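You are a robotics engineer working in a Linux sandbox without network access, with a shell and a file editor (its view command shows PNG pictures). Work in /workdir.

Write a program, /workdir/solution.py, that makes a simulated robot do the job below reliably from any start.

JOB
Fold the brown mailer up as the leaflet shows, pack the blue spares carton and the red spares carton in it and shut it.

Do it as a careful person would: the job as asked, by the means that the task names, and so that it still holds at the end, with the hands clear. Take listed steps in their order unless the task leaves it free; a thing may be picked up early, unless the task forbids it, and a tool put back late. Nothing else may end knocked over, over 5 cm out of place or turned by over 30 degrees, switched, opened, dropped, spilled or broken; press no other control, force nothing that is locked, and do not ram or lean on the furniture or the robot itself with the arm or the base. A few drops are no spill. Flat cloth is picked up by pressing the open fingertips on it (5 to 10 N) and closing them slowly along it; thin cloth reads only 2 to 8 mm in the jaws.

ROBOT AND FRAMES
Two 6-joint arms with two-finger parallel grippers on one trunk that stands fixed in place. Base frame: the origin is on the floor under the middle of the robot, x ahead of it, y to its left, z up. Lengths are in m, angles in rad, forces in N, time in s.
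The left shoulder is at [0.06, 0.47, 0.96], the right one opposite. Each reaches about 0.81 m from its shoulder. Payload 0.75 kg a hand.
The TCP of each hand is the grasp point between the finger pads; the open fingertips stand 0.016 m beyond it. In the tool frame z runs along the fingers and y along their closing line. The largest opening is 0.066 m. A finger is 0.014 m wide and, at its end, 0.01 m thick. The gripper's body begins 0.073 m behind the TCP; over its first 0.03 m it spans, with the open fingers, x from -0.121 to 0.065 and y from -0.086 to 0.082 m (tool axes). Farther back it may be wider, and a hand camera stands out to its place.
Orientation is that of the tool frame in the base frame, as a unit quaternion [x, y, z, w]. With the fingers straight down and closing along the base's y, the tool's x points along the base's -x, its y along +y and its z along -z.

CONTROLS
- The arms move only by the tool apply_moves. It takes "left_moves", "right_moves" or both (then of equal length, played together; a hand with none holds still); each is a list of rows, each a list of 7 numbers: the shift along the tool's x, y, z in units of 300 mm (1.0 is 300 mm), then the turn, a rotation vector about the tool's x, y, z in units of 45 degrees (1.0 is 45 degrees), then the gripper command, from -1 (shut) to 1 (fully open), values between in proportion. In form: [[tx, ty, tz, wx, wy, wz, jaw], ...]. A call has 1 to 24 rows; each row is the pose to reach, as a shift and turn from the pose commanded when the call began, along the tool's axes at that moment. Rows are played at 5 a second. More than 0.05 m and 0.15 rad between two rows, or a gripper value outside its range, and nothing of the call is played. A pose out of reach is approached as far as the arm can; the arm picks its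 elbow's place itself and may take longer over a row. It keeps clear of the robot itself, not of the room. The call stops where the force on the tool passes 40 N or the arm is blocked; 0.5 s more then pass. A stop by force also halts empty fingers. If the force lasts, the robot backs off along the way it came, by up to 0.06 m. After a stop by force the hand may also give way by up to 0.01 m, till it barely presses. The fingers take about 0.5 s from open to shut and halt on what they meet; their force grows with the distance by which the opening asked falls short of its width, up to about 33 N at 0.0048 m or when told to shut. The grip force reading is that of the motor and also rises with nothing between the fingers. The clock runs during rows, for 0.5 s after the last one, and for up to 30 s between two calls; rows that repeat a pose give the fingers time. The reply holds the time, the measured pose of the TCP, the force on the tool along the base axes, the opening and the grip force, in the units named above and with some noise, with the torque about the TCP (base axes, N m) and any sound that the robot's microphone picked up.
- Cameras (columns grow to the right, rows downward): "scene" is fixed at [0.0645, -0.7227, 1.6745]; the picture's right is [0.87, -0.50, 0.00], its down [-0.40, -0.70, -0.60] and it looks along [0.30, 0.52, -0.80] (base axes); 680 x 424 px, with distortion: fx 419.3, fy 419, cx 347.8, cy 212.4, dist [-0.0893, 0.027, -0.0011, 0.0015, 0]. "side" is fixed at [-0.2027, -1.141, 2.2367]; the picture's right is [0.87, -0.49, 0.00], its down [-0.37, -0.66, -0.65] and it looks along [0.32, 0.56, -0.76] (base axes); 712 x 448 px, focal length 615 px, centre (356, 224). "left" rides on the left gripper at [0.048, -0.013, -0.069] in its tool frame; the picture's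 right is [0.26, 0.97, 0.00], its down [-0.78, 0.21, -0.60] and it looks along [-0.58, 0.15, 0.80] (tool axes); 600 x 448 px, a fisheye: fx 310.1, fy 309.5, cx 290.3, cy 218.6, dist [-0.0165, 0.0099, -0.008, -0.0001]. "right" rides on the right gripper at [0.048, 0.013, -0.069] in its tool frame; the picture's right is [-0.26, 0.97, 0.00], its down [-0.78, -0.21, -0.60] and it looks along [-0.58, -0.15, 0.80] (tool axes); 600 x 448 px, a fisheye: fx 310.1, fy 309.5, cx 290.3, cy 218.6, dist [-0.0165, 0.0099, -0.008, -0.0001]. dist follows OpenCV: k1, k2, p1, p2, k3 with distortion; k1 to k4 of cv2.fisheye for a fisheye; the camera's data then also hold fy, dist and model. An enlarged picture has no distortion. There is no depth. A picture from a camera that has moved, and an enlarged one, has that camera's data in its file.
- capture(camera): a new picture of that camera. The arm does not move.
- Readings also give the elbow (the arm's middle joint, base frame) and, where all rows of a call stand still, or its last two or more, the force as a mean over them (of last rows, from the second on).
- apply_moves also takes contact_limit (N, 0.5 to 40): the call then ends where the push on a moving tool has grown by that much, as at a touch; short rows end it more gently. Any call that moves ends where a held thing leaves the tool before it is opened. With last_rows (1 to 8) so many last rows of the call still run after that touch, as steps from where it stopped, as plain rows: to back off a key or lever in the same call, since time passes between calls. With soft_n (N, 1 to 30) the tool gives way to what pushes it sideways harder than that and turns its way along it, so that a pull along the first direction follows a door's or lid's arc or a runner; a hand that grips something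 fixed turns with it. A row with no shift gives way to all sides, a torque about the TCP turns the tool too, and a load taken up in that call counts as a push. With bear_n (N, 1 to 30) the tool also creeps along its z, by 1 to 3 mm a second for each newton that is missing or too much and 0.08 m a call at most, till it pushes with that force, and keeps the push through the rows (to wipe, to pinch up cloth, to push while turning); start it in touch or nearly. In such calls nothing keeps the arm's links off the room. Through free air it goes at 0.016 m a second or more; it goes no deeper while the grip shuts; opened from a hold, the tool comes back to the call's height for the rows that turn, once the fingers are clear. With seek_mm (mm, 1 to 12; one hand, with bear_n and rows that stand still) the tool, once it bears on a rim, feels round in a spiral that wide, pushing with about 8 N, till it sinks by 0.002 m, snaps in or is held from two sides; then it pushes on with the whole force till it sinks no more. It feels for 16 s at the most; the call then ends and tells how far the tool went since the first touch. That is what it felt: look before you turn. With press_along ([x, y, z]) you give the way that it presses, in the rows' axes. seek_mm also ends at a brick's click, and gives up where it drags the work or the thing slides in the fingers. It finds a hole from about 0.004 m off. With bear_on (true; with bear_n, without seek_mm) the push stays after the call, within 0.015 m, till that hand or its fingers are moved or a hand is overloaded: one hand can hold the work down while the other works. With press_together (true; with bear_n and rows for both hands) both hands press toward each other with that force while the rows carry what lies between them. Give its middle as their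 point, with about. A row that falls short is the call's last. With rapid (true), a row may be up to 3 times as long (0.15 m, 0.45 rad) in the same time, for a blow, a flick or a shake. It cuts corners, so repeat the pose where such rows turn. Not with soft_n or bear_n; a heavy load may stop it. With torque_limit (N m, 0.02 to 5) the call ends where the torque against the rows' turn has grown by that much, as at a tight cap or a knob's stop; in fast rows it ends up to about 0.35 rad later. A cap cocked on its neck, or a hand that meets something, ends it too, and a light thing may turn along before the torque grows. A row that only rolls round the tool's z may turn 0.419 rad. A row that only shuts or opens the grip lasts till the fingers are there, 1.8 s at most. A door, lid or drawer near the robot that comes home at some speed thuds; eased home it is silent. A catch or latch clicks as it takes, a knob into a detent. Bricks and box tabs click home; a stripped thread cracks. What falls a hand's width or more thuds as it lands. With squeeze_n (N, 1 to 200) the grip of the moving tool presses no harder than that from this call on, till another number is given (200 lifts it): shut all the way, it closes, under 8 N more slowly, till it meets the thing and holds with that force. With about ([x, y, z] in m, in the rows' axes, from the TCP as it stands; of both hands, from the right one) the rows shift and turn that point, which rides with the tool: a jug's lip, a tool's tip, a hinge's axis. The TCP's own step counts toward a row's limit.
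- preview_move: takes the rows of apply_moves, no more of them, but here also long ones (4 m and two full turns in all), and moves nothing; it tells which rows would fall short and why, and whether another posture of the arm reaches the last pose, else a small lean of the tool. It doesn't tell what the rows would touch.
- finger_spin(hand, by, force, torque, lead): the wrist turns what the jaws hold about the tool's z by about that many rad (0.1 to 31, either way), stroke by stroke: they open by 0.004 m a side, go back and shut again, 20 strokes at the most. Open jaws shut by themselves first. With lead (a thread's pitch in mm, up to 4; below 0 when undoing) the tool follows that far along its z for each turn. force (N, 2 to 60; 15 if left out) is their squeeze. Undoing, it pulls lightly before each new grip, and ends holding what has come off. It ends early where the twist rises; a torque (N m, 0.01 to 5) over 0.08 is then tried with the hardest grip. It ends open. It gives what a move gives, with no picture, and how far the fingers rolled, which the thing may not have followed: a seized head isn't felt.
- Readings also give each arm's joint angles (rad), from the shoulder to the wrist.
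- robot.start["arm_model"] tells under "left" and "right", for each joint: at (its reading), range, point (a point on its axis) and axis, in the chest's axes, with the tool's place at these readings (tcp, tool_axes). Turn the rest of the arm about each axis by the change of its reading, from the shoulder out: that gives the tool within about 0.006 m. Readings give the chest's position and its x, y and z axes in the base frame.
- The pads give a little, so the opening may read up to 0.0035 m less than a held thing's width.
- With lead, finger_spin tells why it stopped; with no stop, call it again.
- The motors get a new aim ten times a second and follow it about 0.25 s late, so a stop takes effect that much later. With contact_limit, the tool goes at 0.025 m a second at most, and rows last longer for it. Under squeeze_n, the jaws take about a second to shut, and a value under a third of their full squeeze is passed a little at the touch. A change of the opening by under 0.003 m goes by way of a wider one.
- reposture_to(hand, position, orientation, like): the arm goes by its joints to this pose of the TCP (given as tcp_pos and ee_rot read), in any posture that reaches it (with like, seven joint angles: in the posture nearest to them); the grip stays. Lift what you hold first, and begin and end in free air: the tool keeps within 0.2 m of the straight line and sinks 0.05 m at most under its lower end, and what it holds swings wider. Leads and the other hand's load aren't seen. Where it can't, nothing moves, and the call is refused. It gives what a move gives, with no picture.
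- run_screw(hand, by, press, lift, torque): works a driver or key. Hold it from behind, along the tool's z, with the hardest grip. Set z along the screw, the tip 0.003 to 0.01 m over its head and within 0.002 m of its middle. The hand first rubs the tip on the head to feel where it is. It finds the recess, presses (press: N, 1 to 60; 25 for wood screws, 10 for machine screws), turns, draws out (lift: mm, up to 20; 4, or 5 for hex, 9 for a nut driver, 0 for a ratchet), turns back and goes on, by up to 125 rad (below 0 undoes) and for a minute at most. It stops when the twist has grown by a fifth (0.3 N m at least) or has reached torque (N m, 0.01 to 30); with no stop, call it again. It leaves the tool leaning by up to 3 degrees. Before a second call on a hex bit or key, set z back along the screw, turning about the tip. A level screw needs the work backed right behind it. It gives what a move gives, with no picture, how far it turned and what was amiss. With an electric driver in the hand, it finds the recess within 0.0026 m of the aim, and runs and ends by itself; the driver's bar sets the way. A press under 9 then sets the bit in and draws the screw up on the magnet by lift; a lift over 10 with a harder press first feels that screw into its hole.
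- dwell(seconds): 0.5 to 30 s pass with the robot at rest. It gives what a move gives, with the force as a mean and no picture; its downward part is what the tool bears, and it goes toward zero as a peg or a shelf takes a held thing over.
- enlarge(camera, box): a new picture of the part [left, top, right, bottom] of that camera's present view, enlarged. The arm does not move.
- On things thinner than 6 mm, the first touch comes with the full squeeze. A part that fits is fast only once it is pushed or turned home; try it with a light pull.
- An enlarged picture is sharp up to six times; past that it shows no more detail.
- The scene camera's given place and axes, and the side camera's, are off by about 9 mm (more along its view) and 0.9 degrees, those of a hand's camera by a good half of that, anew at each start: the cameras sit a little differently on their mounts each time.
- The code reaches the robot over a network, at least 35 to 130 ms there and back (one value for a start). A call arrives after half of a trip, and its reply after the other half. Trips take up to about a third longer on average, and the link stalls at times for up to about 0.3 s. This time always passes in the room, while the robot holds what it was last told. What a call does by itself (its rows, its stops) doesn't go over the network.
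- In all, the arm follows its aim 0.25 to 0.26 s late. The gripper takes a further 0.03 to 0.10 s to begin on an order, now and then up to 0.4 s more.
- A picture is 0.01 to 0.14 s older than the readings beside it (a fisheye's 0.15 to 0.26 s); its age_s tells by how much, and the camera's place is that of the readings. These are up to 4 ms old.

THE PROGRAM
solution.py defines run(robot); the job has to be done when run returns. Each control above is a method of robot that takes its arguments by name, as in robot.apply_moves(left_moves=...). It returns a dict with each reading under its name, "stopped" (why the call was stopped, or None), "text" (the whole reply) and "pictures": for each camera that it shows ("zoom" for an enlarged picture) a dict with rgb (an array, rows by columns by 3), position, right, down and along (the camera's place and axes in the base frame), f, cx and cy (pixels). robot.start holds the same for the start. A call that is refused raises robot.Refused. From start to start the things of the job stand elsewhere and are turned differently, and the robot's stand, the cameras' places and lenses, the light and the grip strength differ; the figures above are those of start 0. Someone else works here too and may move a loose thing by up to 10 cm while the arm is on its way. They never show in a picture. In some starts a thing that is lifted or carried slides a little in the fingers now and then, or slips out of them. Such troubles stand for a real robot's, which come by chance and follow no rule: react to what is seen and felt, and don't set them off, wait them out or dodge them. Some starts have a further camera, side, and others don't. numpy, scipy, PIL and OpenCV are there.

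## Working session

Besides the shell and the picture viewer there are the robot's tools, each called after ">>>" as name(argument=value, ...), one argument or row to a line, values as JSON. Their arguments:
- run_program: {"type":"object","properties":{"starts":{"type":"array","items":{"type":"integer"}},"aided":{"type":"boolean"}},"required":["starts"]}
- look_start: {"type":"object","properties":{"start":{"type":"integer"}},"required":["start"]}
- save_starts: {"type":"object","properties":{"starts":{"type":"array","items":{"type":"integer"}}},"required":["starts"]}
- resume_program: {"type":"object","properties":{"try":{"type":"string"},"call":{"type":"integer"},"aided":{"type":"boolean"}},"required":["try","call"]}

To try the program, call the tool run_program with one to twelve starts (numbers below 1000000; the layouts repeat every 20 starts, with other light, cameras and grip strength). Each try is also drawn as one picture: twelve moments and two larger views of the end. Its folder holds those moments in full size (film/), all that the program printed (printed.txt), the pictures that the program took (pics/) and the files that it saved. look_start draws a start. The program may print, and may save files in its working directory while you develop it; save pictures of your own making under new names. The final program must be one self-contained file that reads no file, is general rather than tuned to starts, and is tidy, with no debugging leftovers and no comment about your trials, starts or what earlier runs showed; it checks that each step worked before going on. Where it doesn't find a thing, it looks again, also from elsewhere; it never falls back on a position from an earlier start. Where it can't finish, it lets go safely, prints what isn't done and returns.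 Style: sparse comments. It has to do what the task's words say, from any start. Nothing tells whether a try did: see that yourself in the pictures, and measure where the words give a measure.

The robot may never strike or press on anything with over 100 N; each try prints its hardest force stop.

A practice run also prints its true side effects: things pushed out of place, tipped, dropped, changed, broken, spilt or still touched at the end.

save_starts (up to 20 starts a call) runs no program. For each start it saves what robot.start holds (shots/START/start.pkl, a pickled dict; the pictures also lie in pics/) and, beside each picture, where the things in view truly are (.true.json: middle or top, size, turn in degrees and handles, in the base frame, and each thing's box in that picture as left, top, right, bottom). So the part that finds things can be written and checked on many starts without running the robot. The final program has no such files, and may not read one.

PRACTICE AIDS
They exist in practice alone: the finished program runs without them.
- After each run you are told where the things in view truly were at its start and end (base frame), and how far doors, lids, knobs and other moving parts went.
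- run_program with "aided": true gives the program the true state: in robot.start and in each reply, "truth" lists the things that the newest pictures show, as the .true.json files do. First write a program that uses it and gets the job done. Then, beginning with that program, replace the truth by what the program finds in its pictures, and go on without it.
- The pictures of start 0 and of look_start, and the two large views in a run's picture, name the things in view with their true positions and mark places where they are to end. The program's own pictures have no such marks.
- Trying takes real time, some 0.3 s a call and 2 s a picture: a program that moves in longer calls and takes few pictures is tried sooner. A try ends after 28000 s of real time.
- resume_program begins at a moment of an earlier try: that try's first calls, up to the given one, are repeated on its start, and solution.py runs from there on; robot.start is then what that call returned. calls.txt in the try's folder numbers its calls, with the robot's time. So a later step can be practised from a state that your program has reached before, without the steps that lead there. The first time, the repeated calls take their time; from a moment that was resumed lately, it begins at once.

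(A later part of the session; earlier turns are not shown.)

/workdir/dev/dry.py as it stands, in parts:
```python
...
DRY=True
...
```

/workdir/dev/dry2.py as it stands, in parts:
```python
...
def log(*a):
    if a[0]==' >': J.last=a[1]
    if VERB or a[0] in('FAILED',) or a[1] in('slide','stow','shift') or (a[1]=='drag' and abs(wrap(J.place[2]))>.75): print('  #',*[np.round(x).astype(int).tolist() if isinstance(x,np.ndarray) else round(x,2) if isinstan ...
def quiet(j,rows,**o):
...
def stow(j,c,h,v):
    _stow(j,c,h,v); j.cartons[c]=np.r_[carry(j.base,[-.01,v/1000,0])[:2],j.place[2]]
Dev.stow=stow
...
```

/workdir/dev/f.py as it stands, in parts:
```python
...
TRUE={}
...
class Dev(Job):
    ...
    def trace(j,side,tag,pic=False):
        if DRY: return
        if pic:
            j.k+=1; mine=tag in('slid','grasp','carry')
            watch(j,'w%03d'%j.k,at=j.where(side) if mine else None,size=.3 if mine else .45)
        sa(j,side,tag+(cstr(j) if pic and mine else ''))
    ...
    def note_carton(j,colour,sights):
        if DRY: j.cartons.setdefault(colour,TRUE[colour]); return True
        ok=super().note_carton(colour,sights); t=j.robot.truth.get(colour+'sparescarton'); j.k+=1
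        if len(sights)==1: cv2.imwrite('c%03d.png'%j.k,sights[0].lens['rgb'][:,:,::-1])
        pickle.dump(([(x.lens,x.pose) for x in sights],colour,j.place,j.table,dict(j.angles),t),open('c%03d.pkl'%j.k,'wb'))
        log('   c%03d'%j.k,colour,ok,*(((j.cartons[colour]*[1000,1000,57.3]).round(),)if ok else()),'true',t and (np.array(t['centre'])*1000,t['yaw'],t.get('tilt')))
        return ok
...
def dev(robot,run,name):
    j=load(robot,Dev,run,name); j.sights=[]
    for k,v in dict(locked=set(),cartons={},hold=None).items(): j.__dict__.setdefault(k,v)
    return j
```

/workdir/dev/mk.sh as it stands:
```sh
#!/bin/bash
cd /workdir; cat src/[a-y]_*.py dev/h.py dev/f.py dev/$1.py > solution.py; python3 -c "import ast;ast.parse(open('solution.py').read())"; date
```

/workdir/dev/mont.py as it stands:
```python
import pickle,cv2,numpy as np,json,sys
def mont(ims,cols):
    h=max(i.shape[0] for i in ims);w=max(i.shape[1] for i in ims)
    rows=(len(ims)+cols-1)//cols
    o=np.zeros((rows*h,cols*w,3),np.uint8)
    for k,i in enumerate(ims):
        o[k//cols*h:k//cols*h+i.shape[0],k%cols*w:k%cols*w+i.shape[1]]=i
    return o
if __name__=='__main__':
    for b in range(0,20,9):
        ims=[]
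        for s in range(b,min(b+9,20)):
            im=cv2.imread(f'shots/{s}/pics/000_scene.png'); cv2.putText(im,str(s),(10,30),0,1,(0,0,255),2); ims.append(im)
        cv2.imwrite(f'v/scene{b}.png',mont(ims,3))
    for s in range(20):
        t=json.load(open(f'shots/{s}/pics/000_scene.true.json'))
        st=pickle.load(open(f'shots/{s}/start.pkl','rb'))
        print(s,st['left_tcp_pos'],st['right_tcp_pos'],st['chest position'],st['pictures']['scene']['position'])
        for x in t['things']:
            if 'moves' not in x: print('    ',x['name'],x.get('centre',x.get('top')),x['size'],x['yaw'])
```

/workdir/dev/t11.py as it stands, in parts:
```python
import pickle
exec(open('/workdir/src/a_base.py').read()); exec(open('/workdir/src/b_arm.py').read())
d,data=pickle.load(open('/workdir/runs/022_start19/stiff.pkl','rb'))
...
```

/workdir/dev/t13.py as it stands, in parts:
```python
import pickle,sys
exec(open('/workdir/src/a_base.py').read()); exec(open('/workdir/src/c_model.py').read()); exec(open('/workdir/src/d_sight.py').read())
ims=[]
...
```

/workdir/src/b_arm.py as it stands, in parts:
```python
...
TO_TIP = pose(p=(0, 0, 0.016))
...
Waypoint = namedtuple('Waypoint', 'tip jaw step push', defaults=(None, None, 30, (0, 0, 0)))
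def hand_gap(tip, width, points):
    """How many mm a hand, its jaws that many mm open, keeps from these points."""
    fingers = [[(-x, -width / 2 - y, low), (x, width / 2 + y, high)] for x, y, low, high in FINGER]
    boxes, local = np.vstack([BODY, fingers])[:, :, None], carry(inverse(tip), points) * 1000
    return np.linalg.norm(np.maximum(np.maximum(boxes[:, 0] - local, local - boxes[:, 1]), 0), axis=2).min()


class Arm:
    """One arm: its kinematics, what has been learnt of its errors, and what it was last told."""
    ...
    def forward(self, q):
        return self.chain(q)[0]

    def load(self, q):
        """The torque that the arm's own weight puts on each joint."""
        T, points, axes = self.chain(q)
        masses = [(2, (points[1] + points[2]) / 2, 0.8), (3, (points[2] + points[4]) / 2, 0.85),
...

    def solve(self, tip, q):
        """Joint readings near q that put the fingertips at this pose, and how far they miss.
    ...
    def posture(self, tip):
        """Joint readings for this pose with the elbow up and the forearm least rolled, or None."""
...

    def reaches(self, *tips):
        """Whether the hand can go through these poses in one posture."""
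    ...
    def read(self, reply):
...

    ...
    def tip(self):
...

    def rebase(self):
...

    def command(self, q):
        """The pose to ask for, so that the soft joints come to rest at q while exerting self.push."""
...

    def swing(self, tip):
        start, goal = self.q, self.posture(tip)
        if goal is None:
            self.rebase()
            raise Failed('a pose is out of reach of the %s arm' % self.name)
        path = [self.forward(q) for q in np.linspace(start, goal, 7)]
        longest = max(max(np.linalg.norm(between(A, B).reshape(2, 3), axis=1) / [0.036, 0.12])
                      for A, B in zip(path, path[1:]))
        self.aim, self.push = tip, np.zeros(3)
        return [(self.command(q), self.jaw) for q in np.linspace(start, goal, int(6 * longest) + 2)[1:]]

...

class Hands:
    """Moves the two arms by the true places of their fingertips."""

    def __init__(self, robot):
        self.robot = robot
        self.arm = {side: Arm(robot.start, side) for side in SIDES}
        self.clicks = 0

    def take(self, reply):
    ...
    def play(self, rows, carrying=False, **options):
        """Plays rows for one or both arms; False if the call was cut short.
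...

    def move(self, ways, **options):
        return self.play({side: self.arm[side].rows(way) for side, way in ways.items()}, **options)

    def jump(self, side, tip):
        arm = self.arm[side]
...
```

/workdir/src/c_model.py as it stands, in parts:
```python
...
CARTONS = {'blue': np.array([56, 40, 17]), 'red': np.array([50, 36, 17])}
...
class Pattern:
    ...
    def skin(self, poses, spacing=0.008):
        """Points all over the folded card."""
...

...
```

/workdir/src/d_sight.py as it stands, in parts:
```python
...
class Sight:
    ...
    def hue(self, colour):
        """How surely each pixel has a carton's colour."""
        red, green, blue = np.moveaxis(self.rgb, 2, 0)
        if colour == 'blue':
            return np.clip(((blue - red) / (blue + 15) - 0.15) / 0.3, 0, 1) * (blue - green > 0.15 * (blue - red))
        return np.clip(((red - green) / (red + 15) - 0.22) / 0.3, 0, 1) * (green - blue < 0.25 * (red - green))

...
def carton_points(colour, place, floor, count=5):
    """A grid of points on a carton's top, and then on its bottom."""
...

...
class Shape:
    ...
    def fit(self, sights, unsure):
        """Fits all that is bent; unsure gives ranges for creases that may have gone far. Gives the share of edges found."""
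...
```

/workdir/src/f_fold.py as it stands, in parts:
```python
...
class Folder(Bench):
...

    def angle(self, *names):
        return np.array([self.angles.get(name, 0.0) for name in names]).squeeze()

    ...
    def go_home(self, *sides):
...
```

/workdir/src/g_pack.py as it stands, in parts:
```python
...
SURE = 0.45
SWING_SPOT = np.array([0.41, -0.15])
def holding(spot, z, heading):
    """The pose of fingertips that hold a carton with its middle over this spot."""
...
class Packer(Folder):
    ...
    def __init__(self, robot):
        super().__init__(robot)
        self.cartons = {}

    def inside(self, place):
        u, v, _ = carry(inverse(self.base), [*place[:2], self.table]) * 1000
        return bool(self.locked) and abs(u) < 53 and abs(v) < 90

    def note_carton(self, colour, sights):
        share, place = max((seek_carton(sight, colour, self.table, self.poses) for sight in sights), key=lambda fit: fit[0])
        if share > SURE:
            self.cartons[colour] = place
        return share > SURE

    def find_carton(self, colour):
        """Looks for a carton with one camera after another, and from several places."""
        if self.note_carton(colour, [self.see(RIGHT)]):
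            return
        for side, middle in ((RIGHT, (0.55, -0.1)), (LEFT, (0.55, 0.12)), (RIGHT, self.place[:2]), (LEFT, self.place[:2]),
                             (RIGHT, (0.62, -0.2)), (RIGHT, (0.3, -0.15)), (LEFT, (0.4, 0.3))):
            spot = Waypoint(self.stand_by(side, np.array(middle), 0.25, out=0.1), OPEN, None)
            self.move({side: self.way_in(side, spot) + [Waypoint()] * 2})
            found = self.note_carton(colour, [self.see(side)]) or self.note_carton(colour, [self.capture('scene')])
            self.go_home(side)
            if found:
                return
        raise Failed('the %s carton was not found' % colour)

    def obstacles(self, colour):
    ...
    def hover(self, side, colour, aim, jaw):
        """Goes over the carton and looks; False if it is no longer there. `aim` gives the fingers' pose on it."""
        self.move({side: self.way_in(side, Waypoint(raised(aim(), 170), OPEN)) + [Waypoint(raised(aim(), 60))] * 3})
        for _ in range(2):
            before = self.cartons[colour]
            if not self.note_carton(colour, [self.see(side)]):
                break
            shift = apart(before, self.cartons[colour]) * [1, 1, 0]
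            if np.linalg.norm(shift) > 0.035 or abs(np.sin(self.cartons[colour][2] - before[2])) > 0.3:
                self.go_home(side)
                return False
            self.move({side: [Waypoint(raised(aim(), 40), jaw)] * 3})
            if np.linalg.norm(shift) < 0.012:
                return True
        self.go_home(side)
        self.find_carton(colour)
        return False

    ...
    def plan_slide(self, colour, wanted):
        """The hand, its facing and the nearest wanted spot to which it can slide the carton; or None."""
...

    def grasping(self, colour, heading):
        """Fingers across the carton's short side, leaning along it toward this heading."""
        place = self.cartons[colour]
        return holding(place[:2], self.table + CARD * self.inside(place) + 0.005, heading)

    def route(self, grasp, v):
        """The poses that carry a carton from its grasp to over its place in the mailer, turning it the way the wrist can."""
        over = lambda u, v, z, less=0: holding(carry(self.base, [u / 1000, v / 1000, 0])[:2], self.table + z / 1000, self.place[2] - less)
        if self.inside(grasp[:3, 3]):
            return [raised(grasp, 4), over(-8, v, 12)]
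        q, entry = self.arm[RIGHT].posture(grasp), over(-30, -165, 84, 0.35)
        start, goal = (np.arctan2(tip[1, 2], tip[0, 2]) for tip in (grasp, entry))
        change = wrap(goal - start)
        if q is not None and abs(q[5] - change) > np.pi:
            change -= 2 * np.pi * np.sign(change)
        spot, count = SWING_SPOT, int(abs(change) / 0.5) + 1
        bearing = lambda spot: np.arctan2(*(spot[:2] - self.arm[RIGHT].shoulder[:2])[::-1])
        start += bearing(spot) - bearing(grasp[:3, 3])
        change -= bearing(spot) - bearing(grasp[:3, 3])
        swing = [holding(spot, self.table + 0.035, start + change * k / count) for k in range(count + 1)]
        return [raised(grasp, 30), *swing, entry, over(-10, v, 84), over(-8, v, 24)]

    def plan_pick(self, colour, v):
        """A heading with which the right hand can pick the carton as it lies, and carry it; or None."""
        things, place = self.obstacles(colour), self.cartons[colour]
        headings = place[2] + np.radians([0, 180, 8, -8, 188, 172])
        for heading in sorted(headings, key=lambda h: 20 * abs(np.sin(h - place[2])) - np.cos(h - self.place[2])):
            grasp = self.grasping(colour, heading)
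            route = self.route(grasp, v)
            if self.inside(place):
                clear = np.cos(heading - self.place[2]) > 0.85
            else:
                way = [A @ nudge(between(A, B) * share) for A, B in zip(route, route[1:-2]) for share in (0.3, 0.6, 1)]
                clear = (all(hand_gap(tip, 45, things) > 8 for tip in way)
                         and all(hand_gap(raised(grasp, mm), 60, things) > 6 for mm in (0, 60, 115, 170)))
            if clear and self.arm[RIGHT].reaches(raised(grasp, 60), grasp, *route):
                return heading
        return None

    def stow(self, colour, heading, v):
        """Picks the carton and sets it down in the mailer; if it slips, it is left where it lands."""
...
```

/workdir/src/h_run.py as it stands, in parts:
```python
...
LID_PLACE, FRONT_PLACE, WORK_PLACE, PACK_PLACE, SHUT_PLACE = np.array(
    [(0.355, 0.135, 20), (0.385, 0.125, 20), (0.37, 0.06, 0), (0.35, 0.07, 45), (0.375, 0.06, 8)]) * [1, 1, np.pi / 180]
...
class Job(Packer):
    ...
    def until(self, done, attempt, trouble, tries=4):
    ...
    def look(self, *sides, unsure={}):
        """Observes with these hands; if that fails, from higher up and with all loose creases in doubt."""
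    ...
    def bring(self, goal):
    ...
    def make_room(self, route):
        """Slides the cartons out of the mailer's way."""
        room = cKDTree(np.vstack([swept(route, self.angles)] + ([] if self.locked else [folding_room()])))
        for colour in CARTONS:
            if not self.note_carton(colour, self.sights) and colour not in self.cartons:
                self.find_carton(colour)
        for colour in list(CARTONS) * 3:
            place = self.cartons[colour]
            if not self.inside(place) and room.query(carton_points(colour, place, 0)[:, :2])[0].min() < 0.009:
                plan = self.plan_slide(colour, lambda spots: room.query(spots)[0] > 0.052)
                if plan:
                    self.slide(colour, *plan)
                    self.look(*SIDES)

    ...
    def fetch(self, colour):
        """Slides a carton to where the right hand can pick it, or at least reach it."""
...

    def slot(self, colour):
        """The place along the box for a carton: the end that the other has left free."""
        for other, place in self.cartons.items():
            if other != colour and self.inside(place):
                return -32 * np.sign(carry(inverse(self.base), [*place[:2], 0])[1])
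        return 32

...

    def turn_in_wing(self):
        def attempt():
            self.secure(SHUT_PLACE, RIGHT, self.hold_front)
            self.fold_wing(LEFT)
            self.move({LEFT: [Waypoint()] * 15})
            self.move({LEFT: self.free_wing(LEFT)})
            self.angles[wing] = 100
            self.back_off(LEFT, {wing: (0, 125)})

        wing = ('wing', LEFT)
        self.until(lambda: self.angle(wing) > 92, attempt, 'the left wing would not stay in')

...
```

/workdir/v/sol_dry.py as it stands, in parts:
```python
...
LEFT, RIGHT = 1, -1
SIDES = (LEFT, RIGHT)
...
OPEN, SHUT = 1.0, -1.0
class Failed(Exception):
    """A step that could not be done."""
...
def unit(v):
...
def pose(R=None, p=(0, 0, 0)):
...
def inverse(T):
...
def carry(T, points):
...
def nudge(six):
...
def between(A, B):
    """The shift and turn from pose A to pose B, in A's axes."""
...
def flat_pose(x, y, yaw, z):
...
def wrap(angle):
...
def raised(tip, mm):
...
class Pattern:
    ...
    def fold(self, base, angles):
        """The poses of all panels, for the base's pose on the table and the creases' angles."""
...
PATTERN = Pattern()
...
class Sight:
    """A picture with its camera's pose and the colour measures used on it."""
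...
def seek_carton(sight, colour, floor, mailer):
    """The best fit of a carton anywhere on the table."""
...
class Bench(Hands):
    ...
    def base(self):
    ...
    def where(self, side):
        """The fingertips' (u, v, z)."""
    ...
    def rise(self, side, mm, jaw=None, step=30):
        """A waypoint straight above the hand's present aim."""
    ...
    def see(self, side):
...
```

View /workdir/v/m.png

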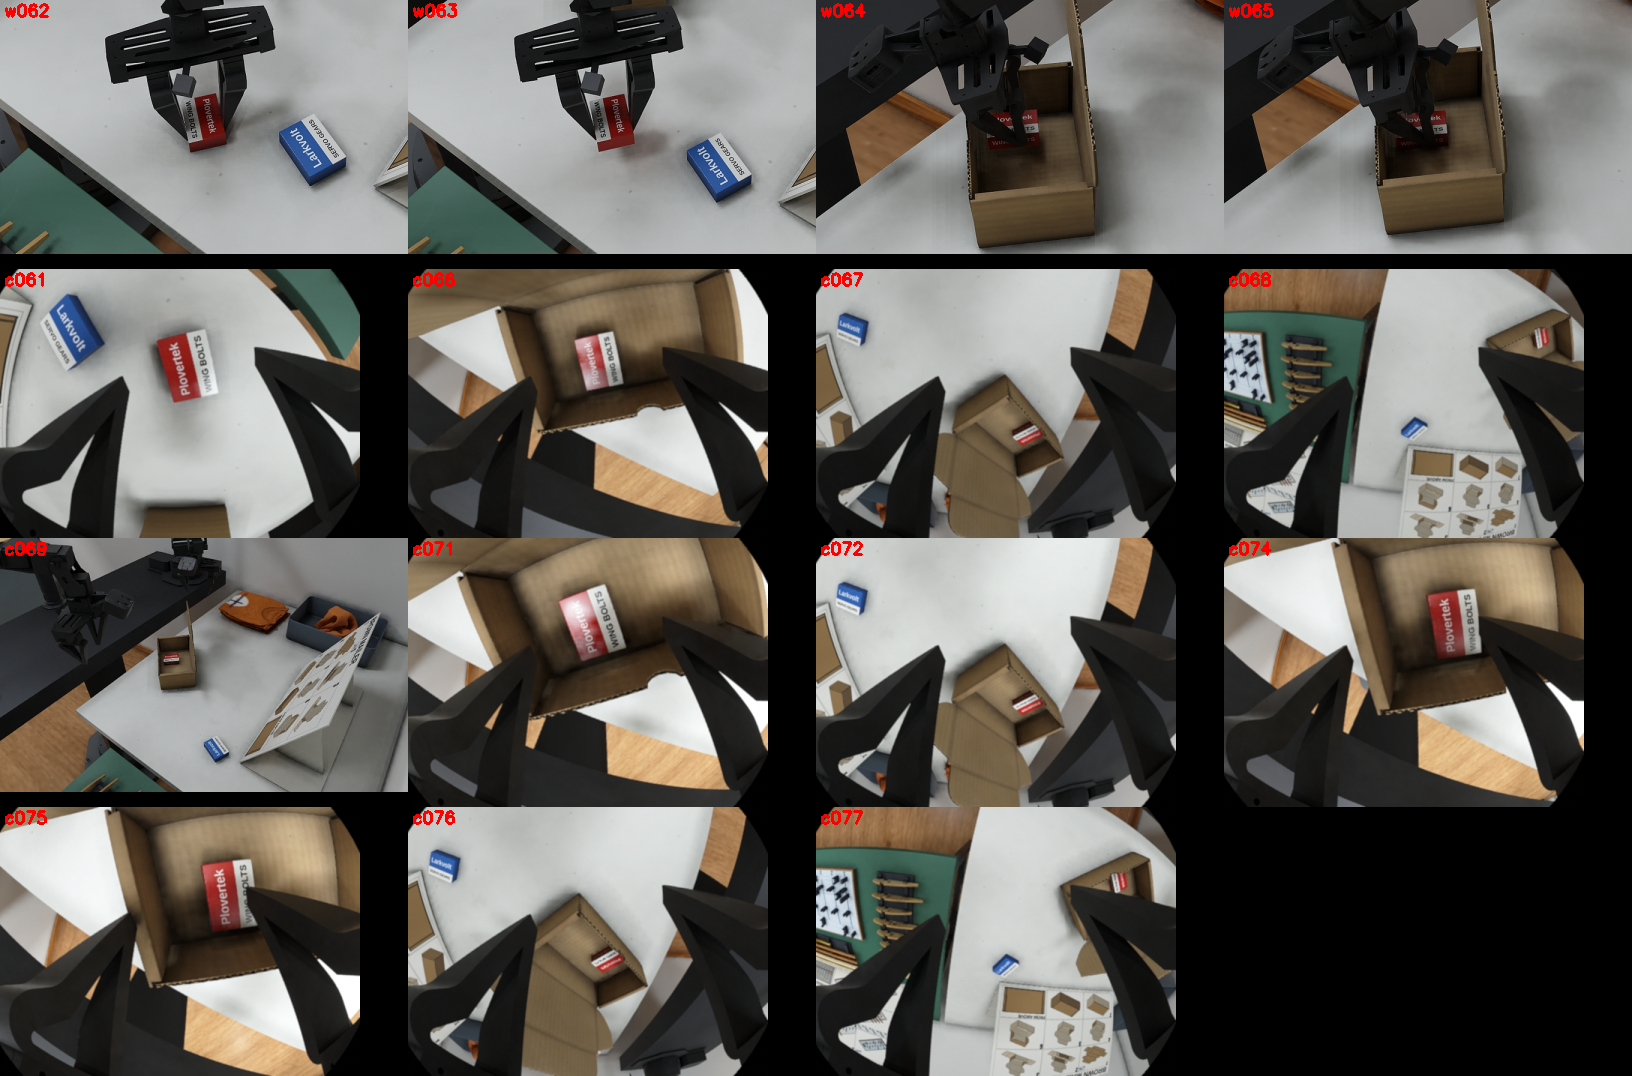

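```bash
cd /workdir; python3 - <<'E'
import cv2,numpy as np
for n in('c066','c071','c074'):
    im=cv2.imread('runs/061_start19/%s.png'%n)[:,:,::-1]
    x,y={'c066':(300,160),'c071':(295,140),'c074':(365,145)}[n]
    print(n,[im[y+dy,x+dx].tolist() for dy in(-30,-10,10,30) for dx in(-12,12)], im[200,100].tolist(), im[150,420].tolist())
E
ls dev/t2[4-6].py; cat dev/t26.py | head -40
```

```text
c066 [[206, 165, 170], [172, 62, 61], [178, 91, 87], [169, 82, 82], [68, 39, 32], [199, 179, 181], [61, 49, 36], [195, 185, 187]] [113, 69, 35] [60, 44, 27]
c071 [[240, 230, 232], [229, 218, 218], [249, 244, 245], [189, 128, 132], [210, 154, 158], [170, 91, 94], [167, 119, 122], [135, 85, 83]] [223, 225, 223] [41, 29, 16]
c074 [[146, 42, 37], [126, 35, 32], [128, 31, 27], [171, 131, 128], [130, 39, 37], [154, 132, 130], [74, 30, 27], [157, 134, 131]] [143, 102, 65] [168, 167, 162]
dev/t24.py
dev/t25.py
dev/t26.py
import json,glob,pickle,sys,time,numpy as np
sys.path.insert(0,'/workdir/dev')
from mont import *
exec(''.join(open(f).read() for f in sorted(glob.glob('/workdir/src/[a-e]_*.py'))))
exec(open('/workdir/dev/t25.py').read().split('if len(sys.argv)>1')[1].split('\n',1)[1].split('def show')[0])
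ims=[]
def pat(S,T):
  for n in('blue','red'):
    t=T[n+' spares carton']; span=np.arange(-150,150)/3000
    P=carry(flat_pose(*t['centre'][:2],np.radians(t['yaw']),.757),np.stack([*np.meshgrid(span,span),np.zeros((300,300))],-1)); px=S.pixels(P).astype(np.float32)
    ims.append(cv2.remap(S.lens['rgb'][:,:,::-1].copy(),px[...,0],px[...,1],cv2.INTER_CUBIC)); ims.append(cv2.cvtColor((S.at(S.hue(n),px,0)*255).astype(np.uint8),cv2.COLOR_GRAY2BGR))
T=truth(19)
lens,P=pickle.load(open(glob.glob('/workdir/runs/057*/o59.pkl')[0],'rb'))[0][1]; S=Sight(lens); S.pose=P; pat(S,T)
for s in(4,12): pat(Sight(pickle.load(open('/workdir/shots/%d/start.pkl'%s,'rb'))['pictures']['right']),truth(s))
cv2.imwrite('/workdir/v/m.png',mont(ims,4))
```

```bash
cd /workdir; cat > dev/t27.py <<'E'
import json,glob,pickle,sys,time,numpy as np
exec(''.join(open(f).read() for f in sorted(glob.glob('/workdir/src/[a-e]_*.py'))))
old=Sight.hue
def new(self,colour):
    red, green, blue = np.moveaxis(self.rgb, 2, 0)
    if colour == 'blue':
        return np.clip(((blue - red) / (blue + 15) - 0.12) / 0.22, 0, 1) * (blue - green > 0.15 * (blue - red))
    return np.clip(((red - green) / (red + 15) - 0.14) / 0.22, 0, 1) * (green - blue < 0.25 * (red - green))
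for f in sorted(glob.glob('/workdir/runs/%s*/c0*.pkl'%sys.argv[1])):
    S,c,place,table,ang,t=pickle.load(open(f,'rb')); poses=PATTERN.fold(flat_pose(*place,table),ang); o=f[-8:-4]+' '+c
    for h in(old,new):
        Sight.hue=h; ss=[]
        for l,p in S: x=Sight(l); x.pose=p; ss.append(x)
        sh,pl=max((seek_carton(x,c,table,poses) for x in ss),key=lambda a:a[0])
        o+=' | %.2f '%sh+(str(np.round(np.r_[(pl[:2]-t['centre'][:2])*1000,(np.degrees(pl[2])-t['yaw']+90)%180-90])) if pl is not None else '')
    print(o)
E
python3 dev/t27.py 061
```

```text
c056 blue | 0.79 [ 2. -3.  2.] | 0.81 [ 3. -3.  2.]
c057 red | 0.58 [ 2. -4. -1.] | 0.72 [ 1. -3. -1.]
c058 blue | 0.79 [ 2. -3.  2.] | 0.81 [ 3. -3.  2.]
c059 red | 0.58 [ 2. -4. -1.] | 0.72 [ 1. -3. -1.]
c061 red | 0.77 [ 3. -4.  0.] | 0.80 [ 2. -4. -1.]
c066 red | 0.35 [-3. 12. -1.] | 0.59 [-7.  8. -0.]
c067 red | 0.44 [-13.  27. -14.] | 0.56 [2. 1. 3.]
c068 red | 0.45 [-14.  17.  10.] | 0.57 [-13.  23.  -4.]
c069 red | 0.52 [ 2. -9. -7.] | 0.64 [ 3. -8.  1.]
c071 red | 0.38 [-16.  -1.  -1.] | 0.56 [-7.  8. -0.]
c072 red | 0.45 [-16.  22.   1.] | 0.55 [4. 3. 3.]
c074 red | 0.79 [ 4. -3. -1.] | 0.84 [ 3. -4. -2.]
c075 red | 0.81 [ 3. -3. -2.] | 0.84 [ 4. -3. -1.]
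c076 red | 0.43 [ -9.  20. -23.] | 0.54 [-17.  20.   1.]
c077 red | 0.47 [19. 17.  1.] | 0.52 [ 5. 35. -2.]
c079 blue | 0.80 [ 2. -3.  1.] | 0.83 [ 2. -3.  1.]
c080 red | 0.65 [ 3. -6.  5.] | 0.64 [  9. -17.  -7.]
c082 blue | 0.79 [ 3. -3.  1.] | 0.82 [ 3. -3.  1.]
c083 red | 0.68 [-0.  6.  2.] | 0.68 [4. 2. 0.]
```

```bash
cd /workdir; python3 - <<'E'
s=open('src/b_arm.py').read()
old=s[s.index("    def swing(self, tip):"):s.index("class Hands:")]
new='''    def above(self, tip, height):
        """The pose raised to a height, and drawn in toward the shoulder as far as that needs."""
        away = unit((tip[:3, 3] - self.shoulder) * [1, 1, 0])
        poses = (pose(p=[0, 0, max(height - tip[2, 3], 0)] - away * back) @ tip for back in (0, 0.02, 0.04, 0.06))
        return next((T for T in poses if self.posture(T) is not None), tip)

    def swing(self, tip, things):
        """Rows by the joints; they go over the top where the hand would brush one of these points."""
        start, goal = self.q, self.posture(tip)
        if goal is None:
            self.rebase()
            raise Failed('a pose is out of reach of the %s arm' % self.name)
        path = [self.forward(q + self.offsets) @ TO_TIP for q in np.linspace(start, goal, 16)]
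        if things is not None:
            gaps, top = [hand_gap(T, 66, things) for T in path], things[:, 2].max() + 0.03
            if min(gaps) < min(15, gaps[0] - 2, gaps[-1] - 2):
                return self.plan([Waypoint(self.above(self.aim, top)), Waypoint(self.above(tip, top), step=None), Waypoint(tip)])
        longest = max(max(np.linalg.norm(between(A, B).reshape(2, 3), axis=1) / [0.036, 0.12])
                      for A, B in zip(path, path[1:]))
        self.aim, self.push = tip, np.zeros(3)
        return [(self.command(q), self.jaw) for q in np.linspace(start, goal, int(15 * longest) + 2)[1:]]

    def plan(self, way, things=None):
        rows = []
        for goal, jaw, step, push in way:
            self.jaw = self.jaw if jaw is None else jaw
            if step is None:
                rows += self.swing(goal, things)
                continue
            start, six = self.aim, between(self.aim, self.aim if goal is None else goal)
            pushed, more = self.push, np.array(push) - self.push
            count = int(np.ceil(max(np.linalg.norm(six[:3]) * 1000 / step, np.linalg.norm(six[3:]) / 0.11,
                                    np.linalg.norm(more * [1, 1, 0.4]) / 2, 1) - 1e-6))
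            for k in range(1, count + 1):
                self.aim, self.push = start @ nudge(six * k / count), pushed + more * k / count
                q, miss = self.solve(self.aim, self.q)
                if miss > 0.002:
                    self.rebase()
                    raise Failed('a pose is out of reach of the %s arm' % self.name)
                rows.append((self.command(q), self.jaw))
        return rows

    def rows(self, way, things):
        """Cuts a list of waypoints into rows of (command, jaw)."""
        rows, short = self.plan(way, things), []
        for (A, _), (B, jaw) in zip([(self.sent, None)] + rows, rows):
            six = between(A, B)
            count = int(max(np.linalg.norm(six.reshape(2, 3), axis=1) / [0.048, 0.143])) + 1
            short += [(A @ nudge(six * k / count), jaw) for k in range(1, count + 1)]
        return short


'''
s=s.replace(old,new)
s=s.replace('''    def move(self, ways, **options):
        return self.play({side: self.arm[side].rows(way) for side, way in ways.items()}, **options)
''','''    def move(self, ways, things=None, **options):
        return self.play({side: self.arm[side].rows(way, things) for side, way in ways.items()}, **options)
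''')
open('src/b_arm.py','w').write(s)

s=open('src/f_fold.py').read()
s=s.replace('''    def angle(self, *names):''','''    def move(self, ways, **options):
        return super().move(ways, None if self.place is None else PATTERN.skin(self.poses), **options)

    def angle(self, *names):''')
open('src/f_fold.py','w').write(s)

s=open('src/c_model.py').read(); t=open('src/d_sight.py').read()
for a,b in(("- 0.15) / 0.3, 0, 1)","- 0.12) / 0.22, 0, 1)"),("- 0.22) / 0.3, 0, 1)","- 0.14) / 0.22, 0, 1)")): s=s.replace(a,b); t=t.replace(a,b)
open('src/c_model.py','w').write(s); open('src/d_sight.py','w').write(t)

s=open('src/g_pack.py').read()
s=s.replace('''        self.cartons = {}

''','''        self.cartons = {}
        self.packed = {}

''',1)
old=s[s.index("    def note_carton(self"):s.index("    def find_carton(self")]
new='''    def note_carton(self, colour, sights):
        """Notes where a carton lies: on the table by its place, in the mailer by its (u, v, yaw)."""
        share, place = max((seek_carton(sight, colour, self.table, self.poses) for sight in sights), key=lambda fit: fit[0])
        if share > SURE and self.inside(place):
            self.cartons.pop(colour, None)
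            self.packed[colour] = np.r_[carry(inverse(self.base), [*place[:2], 0])[:2], place[2] - self.place[2]]
        elif share > SURE:
            self.packed.pop(colour, None)
            self.cartons[colour] = place
        return share > SURE

'''
s=s.replace(old,new)
old=s[s.index("    def grasping(self"):]
new='''    def grasping(self, colour, heading):
        """Fingers across the carton's short side, leaning along it toward this heading."""
        return holding(self.cartons[colour][:2], self.table + 0.005, heading)

    def over(self, u, v, z, less=0.0):
        return holding(carry(self.base, [u / 1000, v / 1000, 0])[:2], self.table + z / 1000, self.place[2] - less)

    def route(self, grasp, v):
        """The poses that carry a carton from its grasp to over its place in the mailer, turning it the way the wrist can."""
        arm, entry = self.arm[RIGHT], self.over(-30, -165, 84, 0.35)
        bearing = lambda way: np.arctan2(way[1], way[0])
        start = bearing(grasp[:2, 2]) + bearing(SWING_SPOT - arm.shoulder[:2]) - bearing(grasp[:3, 3] - arm.shoulder)
        q, change = arm.posture(grasp), wrap(bearing(entry[:2, 2]) - start)
        if q is not None and abs(q[5] - change) > np.pi:
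            change -= 2 * np.pi * np.sign(change)
        swing = [holding(SWING_SPOT, self.table + 0.035, heading) for heading in np.linspace(start, start + change, 12)]
        return [raised(grasp, 30), *swing, entry, self.over(-10, v, 84), self.over(-7, v, 24)]

    def plan_pick(self, colour, v):
        """A heading with which the right hand can pick the carton as it lies, and carry it; or None."""
        things, yaw = self.obstacles(colour), self.cartons[colour][2]
        headings = yaw + np.radians([0, 180, 8, -8, 188, 172])
        for heading in sorted(headings, key=lambda h: 20 * abs(np.sin(h - yaw)) - np.cos(h - self.place[2])):
            grasp = self.grasping(colour, heading)
            route = self.route(grasp, v)
            way = [A @ nudge(between(A, B) * share) for A, B in zip(route, route[1:-2]) for share in (0.3, 0.6, 1)]
            if (all(hand_gap(tip, 45, things) > 8 for tip in way)
                    and all(hand_gap(raised(grasp, mm), 62, things) > 6 for mm in (0, 60, 115, 170))
                    and self.arm[RIGHT].reaches(raised(grasp, 60), grasp, *route)):
                return heading
        return None

    def stow(self, colour, heading, v):
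        """Picks the carton and sets it down in the mailer; if it slips, it is sought where it has landed."""
        arm, width = self.arm[RIGHT], CARTONS[colour][1]
        aim = lambda: self.grasping(colour, heading)
        holds = lambda: abs(arm.width * 1000 - width + 1) < 5
        if not self.hover(RIGHT, colour, aim, (width + 21) / 33 - 1):
            return
        self.move({RIGHT: [Waypoint(raised(aim(), 18), step=12), Waypoint(aim(), step=5), Waypoint()] + [Waypoint(jaw=SHUT)] * 5})
        self.trace(RIGHT, 'grasp', True)
        route = self.route(aim(), v)
        ways = ([Waypoint(route[0], step=8)], [Waypoint(tip, step=16) for tip in route[1:]], [Waypoint(self.over(-7, v, 10), step=4), Waypoint()])
        placed = all(holds() and self.move({RIGHT: way}, carrying=True) for way in ways) and holds()
        self.trace(RIGHT, 'carry', True)
        self.move({RIGHT: [Waypoint(jaw=(width + 12) / 33 - 1)] * 4})
        self.move({RIGHT: [self.rise(RIGHT, 15, step=5), self.rise(RIGHT, max(95 - self.where(RIGHT)[2], 15), step=15)] + [Waypoint(jaw=OPEN)] * 3})
        seen = self.note_carton(colour, [self.see(RIGHT)])
        self.way_out[RIGHT] = [Waypoint(pose(p=self.base[:3, :3] @ [-0.01, 0, 0.05]) @ arm.aim)]
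        self.go_home(RIGHT)
        if not seen:
            self.find_carton(colour)
        if placed and colour in self.packed:
            self.packed[colour][1] = v / 1000

    def stowed(self, colour):
        """Whether the carton lies in the mailer, clear of where the wings and the tuck come down."""
        return colour in self.packed
'''
s=s.replace(old,new)
s=s.replace('''            if not self.note_carton(colour, [self.see(side)]):
                break
            shift''','''            if not self.note_carton(colour, [self.see(side)]) or colour not in self.cartons:
                break
            shift''')
open('src/g_pack.py','w').write(s)

s=open('src/h_run.py').read()
old=s[s.index("        for colour in CARTONS:\n            if not self.note_carton(colour, self.sights)"):s.index("                plan = self.plan_slide(colour, lambda spots: room")]
new='''        for colour in CARTONS:
            if colour not in self.packed and not self.note_carton(colour, self.sights) and colour not in self.cartons:
                self.find_carton(colour)
        for colour in list(self.cartons) * 3:
            if room.query(carton_points(colour, self.cartons[colour], 0)[:, :2])[0].min() < 0.009:
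'''
s=s.replace(old,new)
old=s[s.index("    def slot(self"):s.index("    def turn_in_wing(self")]
new='''    def slot(self):
        """The place along the box for a carton: the end that the other has left free."""
        return next((np.copysign(32, -place[1]) for place in self.packed.values()), 32)

    def pack(self):
        def attempt():
            self.bring(PACK_PLACE)
            for colour in list(self.cartons):
                heading = self.plan_pick(colour, self.slot())
                if heading is not None:
                    self.stow(colour, heading, self.slot())
                    break
            else:
                if not any(self.fetch(colour) for colour in list(self.cartons)):
                    raise Failed('a carton is out of reach')
            self.look(*SIDES)

        self.until(lambda: len(self.packed) == len(CARTONS), attempt, 'the cartons could not be packed', 14)

'''
s=s.replace(old,new)
open('src/h_run.py','w').write(s)

s=open('dev/f.py').read()
s=s.replace("*(((j.cartons[colour]*[1000,1000,57.3]).round(),)if ok else())","*((('in' if colour in j.packed else ''),({**j.cartons,**j.packed}[colour]*[1000,1000,57.3]).round(),)if ok else())")
s=s.replace("dict(locked=set(),cartons={},hold=None)","dict(locked=set(),cartons={},packed={},hold=None)")
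s=s.replace("if DRY: j.cartons.setdefault(colour,TRUE[colour]); return True","if DRY:\n            if colour not in j.packed: j.cartons.setdefault(colour,TRUE[colour])\n            return True")
s+='''
_above=Arm.above
def _ab(a,tip,h):
    log('   detour',a.name,tip[:3,3]*1000); return _above(a,tip,h)
Arm.above=_ab
'''
open('dev/f.py','w').write(s)
s=open('dev/dry2.py').read()
s=s.replace("j.cartons[c]=np.r_[carry(j.base,[-.01,v/1000,0])[:2],j.place[2]]","j.packed[c]=np.r_[-.01,v/1000,0]; del j.cartons[c]")
s=s.replace("a[0] in('FAILED',)","a[0] in('FAILED','   detour')")
s=s.replace("    if a[0]==' >': J.last=a[1]","    if a[0]==' >': J.last=a[1]\n    if a[0]=='   detour': a=a+(J.stage,J.last)")
open('dev/dry2.py','w').write(s)
E
grep -n "Arm.rows\|_rows" dev/dry.py; dev/mk.sh all; python3 dev/dry2.py 19,0 | cut -c1-150
```

```text
38:_rows=Arm.rows; _cmd=Arm.command
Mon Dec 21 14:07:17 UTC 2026
start 19 [0.35 0.02 0.44] [ 0.62 -0.11  2.74] [ 0.52 -0.14 -0.66]
  #    detour left [366, 286, 868] turn_in_ears fold_ear
  #    detour left [300, 306, 915] turn_in_ears fold_ear
  #    detour right [350, -140, 915] square_ends right_wall
  #    detour right [454, -75, 866] square_ends right_wall
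  #    detour right [454, -75, 866] square_ends right_wall
  #    detour right [350, -140, 915] square_ends right_wall
  #  > shift [350, 70, 785]
  #    detour left [300, 37, 891] pack shift
  #    detour left [300, 251, 915] pack shift
  #  > stow red -0.66 32
  #  > slide blue -1 0 [490, -110]
  #  > stow blue 5.88 -32.0
  #  > shift [375, 60, 140]
  #    detour left [300, 251, 915] turn_in_wing shift
  #    detour left [300, 37, 891] turn_in_wing shift
start 0 [0.39 0.15 0.35] [ 0.54 -0.16  1.55] [ 0.56 -0.    2.76]
  #    detour left [366, 286, 868] turn_in_ears fold_ear
  #    detour left [300, 306, 915] turn_in_ears fold_ear
  #    detour right [350, -140, 915] square_ends right_wall
  #    detour right [454, -75, 866] square_ends right_wall
  #    detour right [454, -75, 866] square_ends right_wall
  #    detour right [350, -140, 915] square_ends right_wall
  #  > shift [350, 70, 785]
  #    detour left [300, 37, 891] pack shift
  #    detour left [300, 251, 915] pack shift
  #  > stow blue 1.55 32
  #  > slide red -1 -50 [540, -40]
  #  > slide red -1 -90 [490, -110]
  #  > stow red 5.9 -32.0
  #  > shift [375, 60, 140]
  #    detour left [300, 251, 915] turn_in_wing shift
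  #    detour left [300, 37, 891] turn_in_wing shift
```

```bash
cd /workdir; dev/mk.sh y1
```

```text
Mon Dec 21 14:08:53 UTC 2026
```

>>> resume_program(
  try="057_start19",
  call=266,
  aided=true,
)

```text
start 19: the program ran to its end; ended at 902 s after 160 calls; force stops 2, the hardest at 40 N; side effects: none; picture: runs/062_start19/film.png
truly, at the start (base frame, m): brown mailer middle [0.351, 0.015, 0.741], turned -65.0 degrees; blue spares carton middle [0.625, -0.107, 0.748], turned 157.0 degrees; brown mailer inside top [0.354, 0.017, 0.743], turned -65.0 degrees; red spares carton middle [0.524, -0.144, 0.748], turned -38.0 degrees; brown mailer right inner wall middle [0.429, -0.154, 0.741], turned to -0.0 degrees (shut 90.0, open 0.0); brown mailer right wall top middle [0.416, -0.126, 0.741], turned to -0.0 degrees (shut 90.0, open 0.0); brown mailer right outer wall middle [0.402, -0.096, 0.741], turned to -0.0 degrees (shut 90.0, open 0.0); brown mailer right front ear middle [0.326, -0.12, 0.741], turned to -0.0 degrees (shut 90.0, open 0.0); fifth rib middle [0.459, -0.373, 0.762], turned 0.0 degrees; third rib middle [0.491, -0.369, 0.762], turned 0.0 degrees; brown mailer left outer wall middle [0.3, 0.126, 0.741], turned to -0.0 degrees (shut 90.0, open 0.0); brown mailer right back ear middle [0.47, -0.054, 0.741], turned to 0.0 degrees (shut 90.0, open 0.0); brown mailer left wall top middle [0.286, 0.156, 0.741], turned to -0.0 degrees (shut 90.0, open 0.0); brown mailer left back ear middle [0.376, 0.15, 0.741], turned to 0.0 degrees (shut 90.0, open 0.0); brown mailer left inner wall middle [0.273, 0.184, 0.741], turned to -0.0 degrees (shut 90.0, open 0.0); seventh rib middle [0.523, -0.377, 0.762], turned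 0.0 degrees
truly, at the end (base frame, m): brown mailer middle [0.358, 0.077, 0.741], turned -87.0 degrees; blue spares carton middle [0.349, 0.043, 0.751], turned -177.0 degrees; brown mailer inside top [0.362, 0.077, 0.743], turned -87.0 degrees; red spares carton middle [0.342, 0.107, 0.751], turned 3.0 degrees; brown mailer right wall top middle [0.363, -0.013, 0.8], turned to 82.9 degrees (shut 90.0, open 0.0); brown mailer left wall top middle [0.354, 0.167, 0.8], turned to 82.6 degrees (shut 90.0, open 0.0); brown mailer left outer wall middle [0.354, 0.17, 0.771], turned to 89.6 degrees (shut 90.0, open 0.0); brown mailer right outer wall middle [0.363, -0.017, 0.771], turned to 89.5 degrees (shut 90.0, open 0.0); brown mailer left front ear middle [0.321, 0.165, 0.772], turned to 89.4 degrees (shut 90.0, open 0.0); brown mailer left inner wall middle [0.354, 0.163, 0.772], turned to 96.6 degrees (shut 90.0, open 0.0); brown mailer right front ear middle [0.33, -0.015, 0.772], turned to 89.4 degrees (shut 90.0, open 0.0); brown mailer right inner wall middle [0.362, -0.009, 0.772], turned to 96.3 degrees (shut 90.0, open 0.0); brown mailer left lid wing middle [0.355, 0.155, 0.776], turned to 99.8 degrees (shut 90.0, open 0.0); brown mailer right lid wing middle [0.363, 0.0, 0.777], turned to 103.3 degrees (shut 90.0, open 0.0); brown mailer lid middle [0.358, 0.077, 0.797], turned to 91.3 degrees (shut 90.0, open 0.0); brown mailer tuck flap middle [0.309, 0.074, 0.769], turned to 88.0 degrees (shut 90.0, open 0.0)
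truly, parts that move: brown mailer right inner wall turns from 90 (shut) to 0 (open) degrees: -0 at the start, -0 to 97.8 on the way, 96.3 at the end; brown mailer right wall top turns from 90 (shut) to 0 (open) degrees: -0 at the start, -0 to 82.9 on the way, 82.9 at the end; brown mailer right outer wall turns from 90 (shut) to 0 (open) degrees: -0 at the start, -0 to 89.6 on the way, 89.5 at the end; brown mailer right front ear turns from 90 (shut) to 0 (open) degrees: -0 at the start, -0 to 89.6 on the way, 89.4 at the end; brown mailer left outer wall turns from 90 (shut) to 0 (open) degrees: -0 at the start, -0 to 89.6 on the way, 89.6 at the end; brown mailer right back ear turns from 90 (shut) to 0 (open) degrees: 0 at the start, 0 to 89.5 on the way, 89.5 at the end; brown mailer left wall top turns from 90 (shut) to 0 (open) degrees: -0 at the start, -0 to 82.6 on the way, 82.6 at the end; brown mailer left back ear turns from 90 (shut) to 0 (open) degrees: 0 at the start, 0 to 89.5 on the way, 89.5 at the end
```

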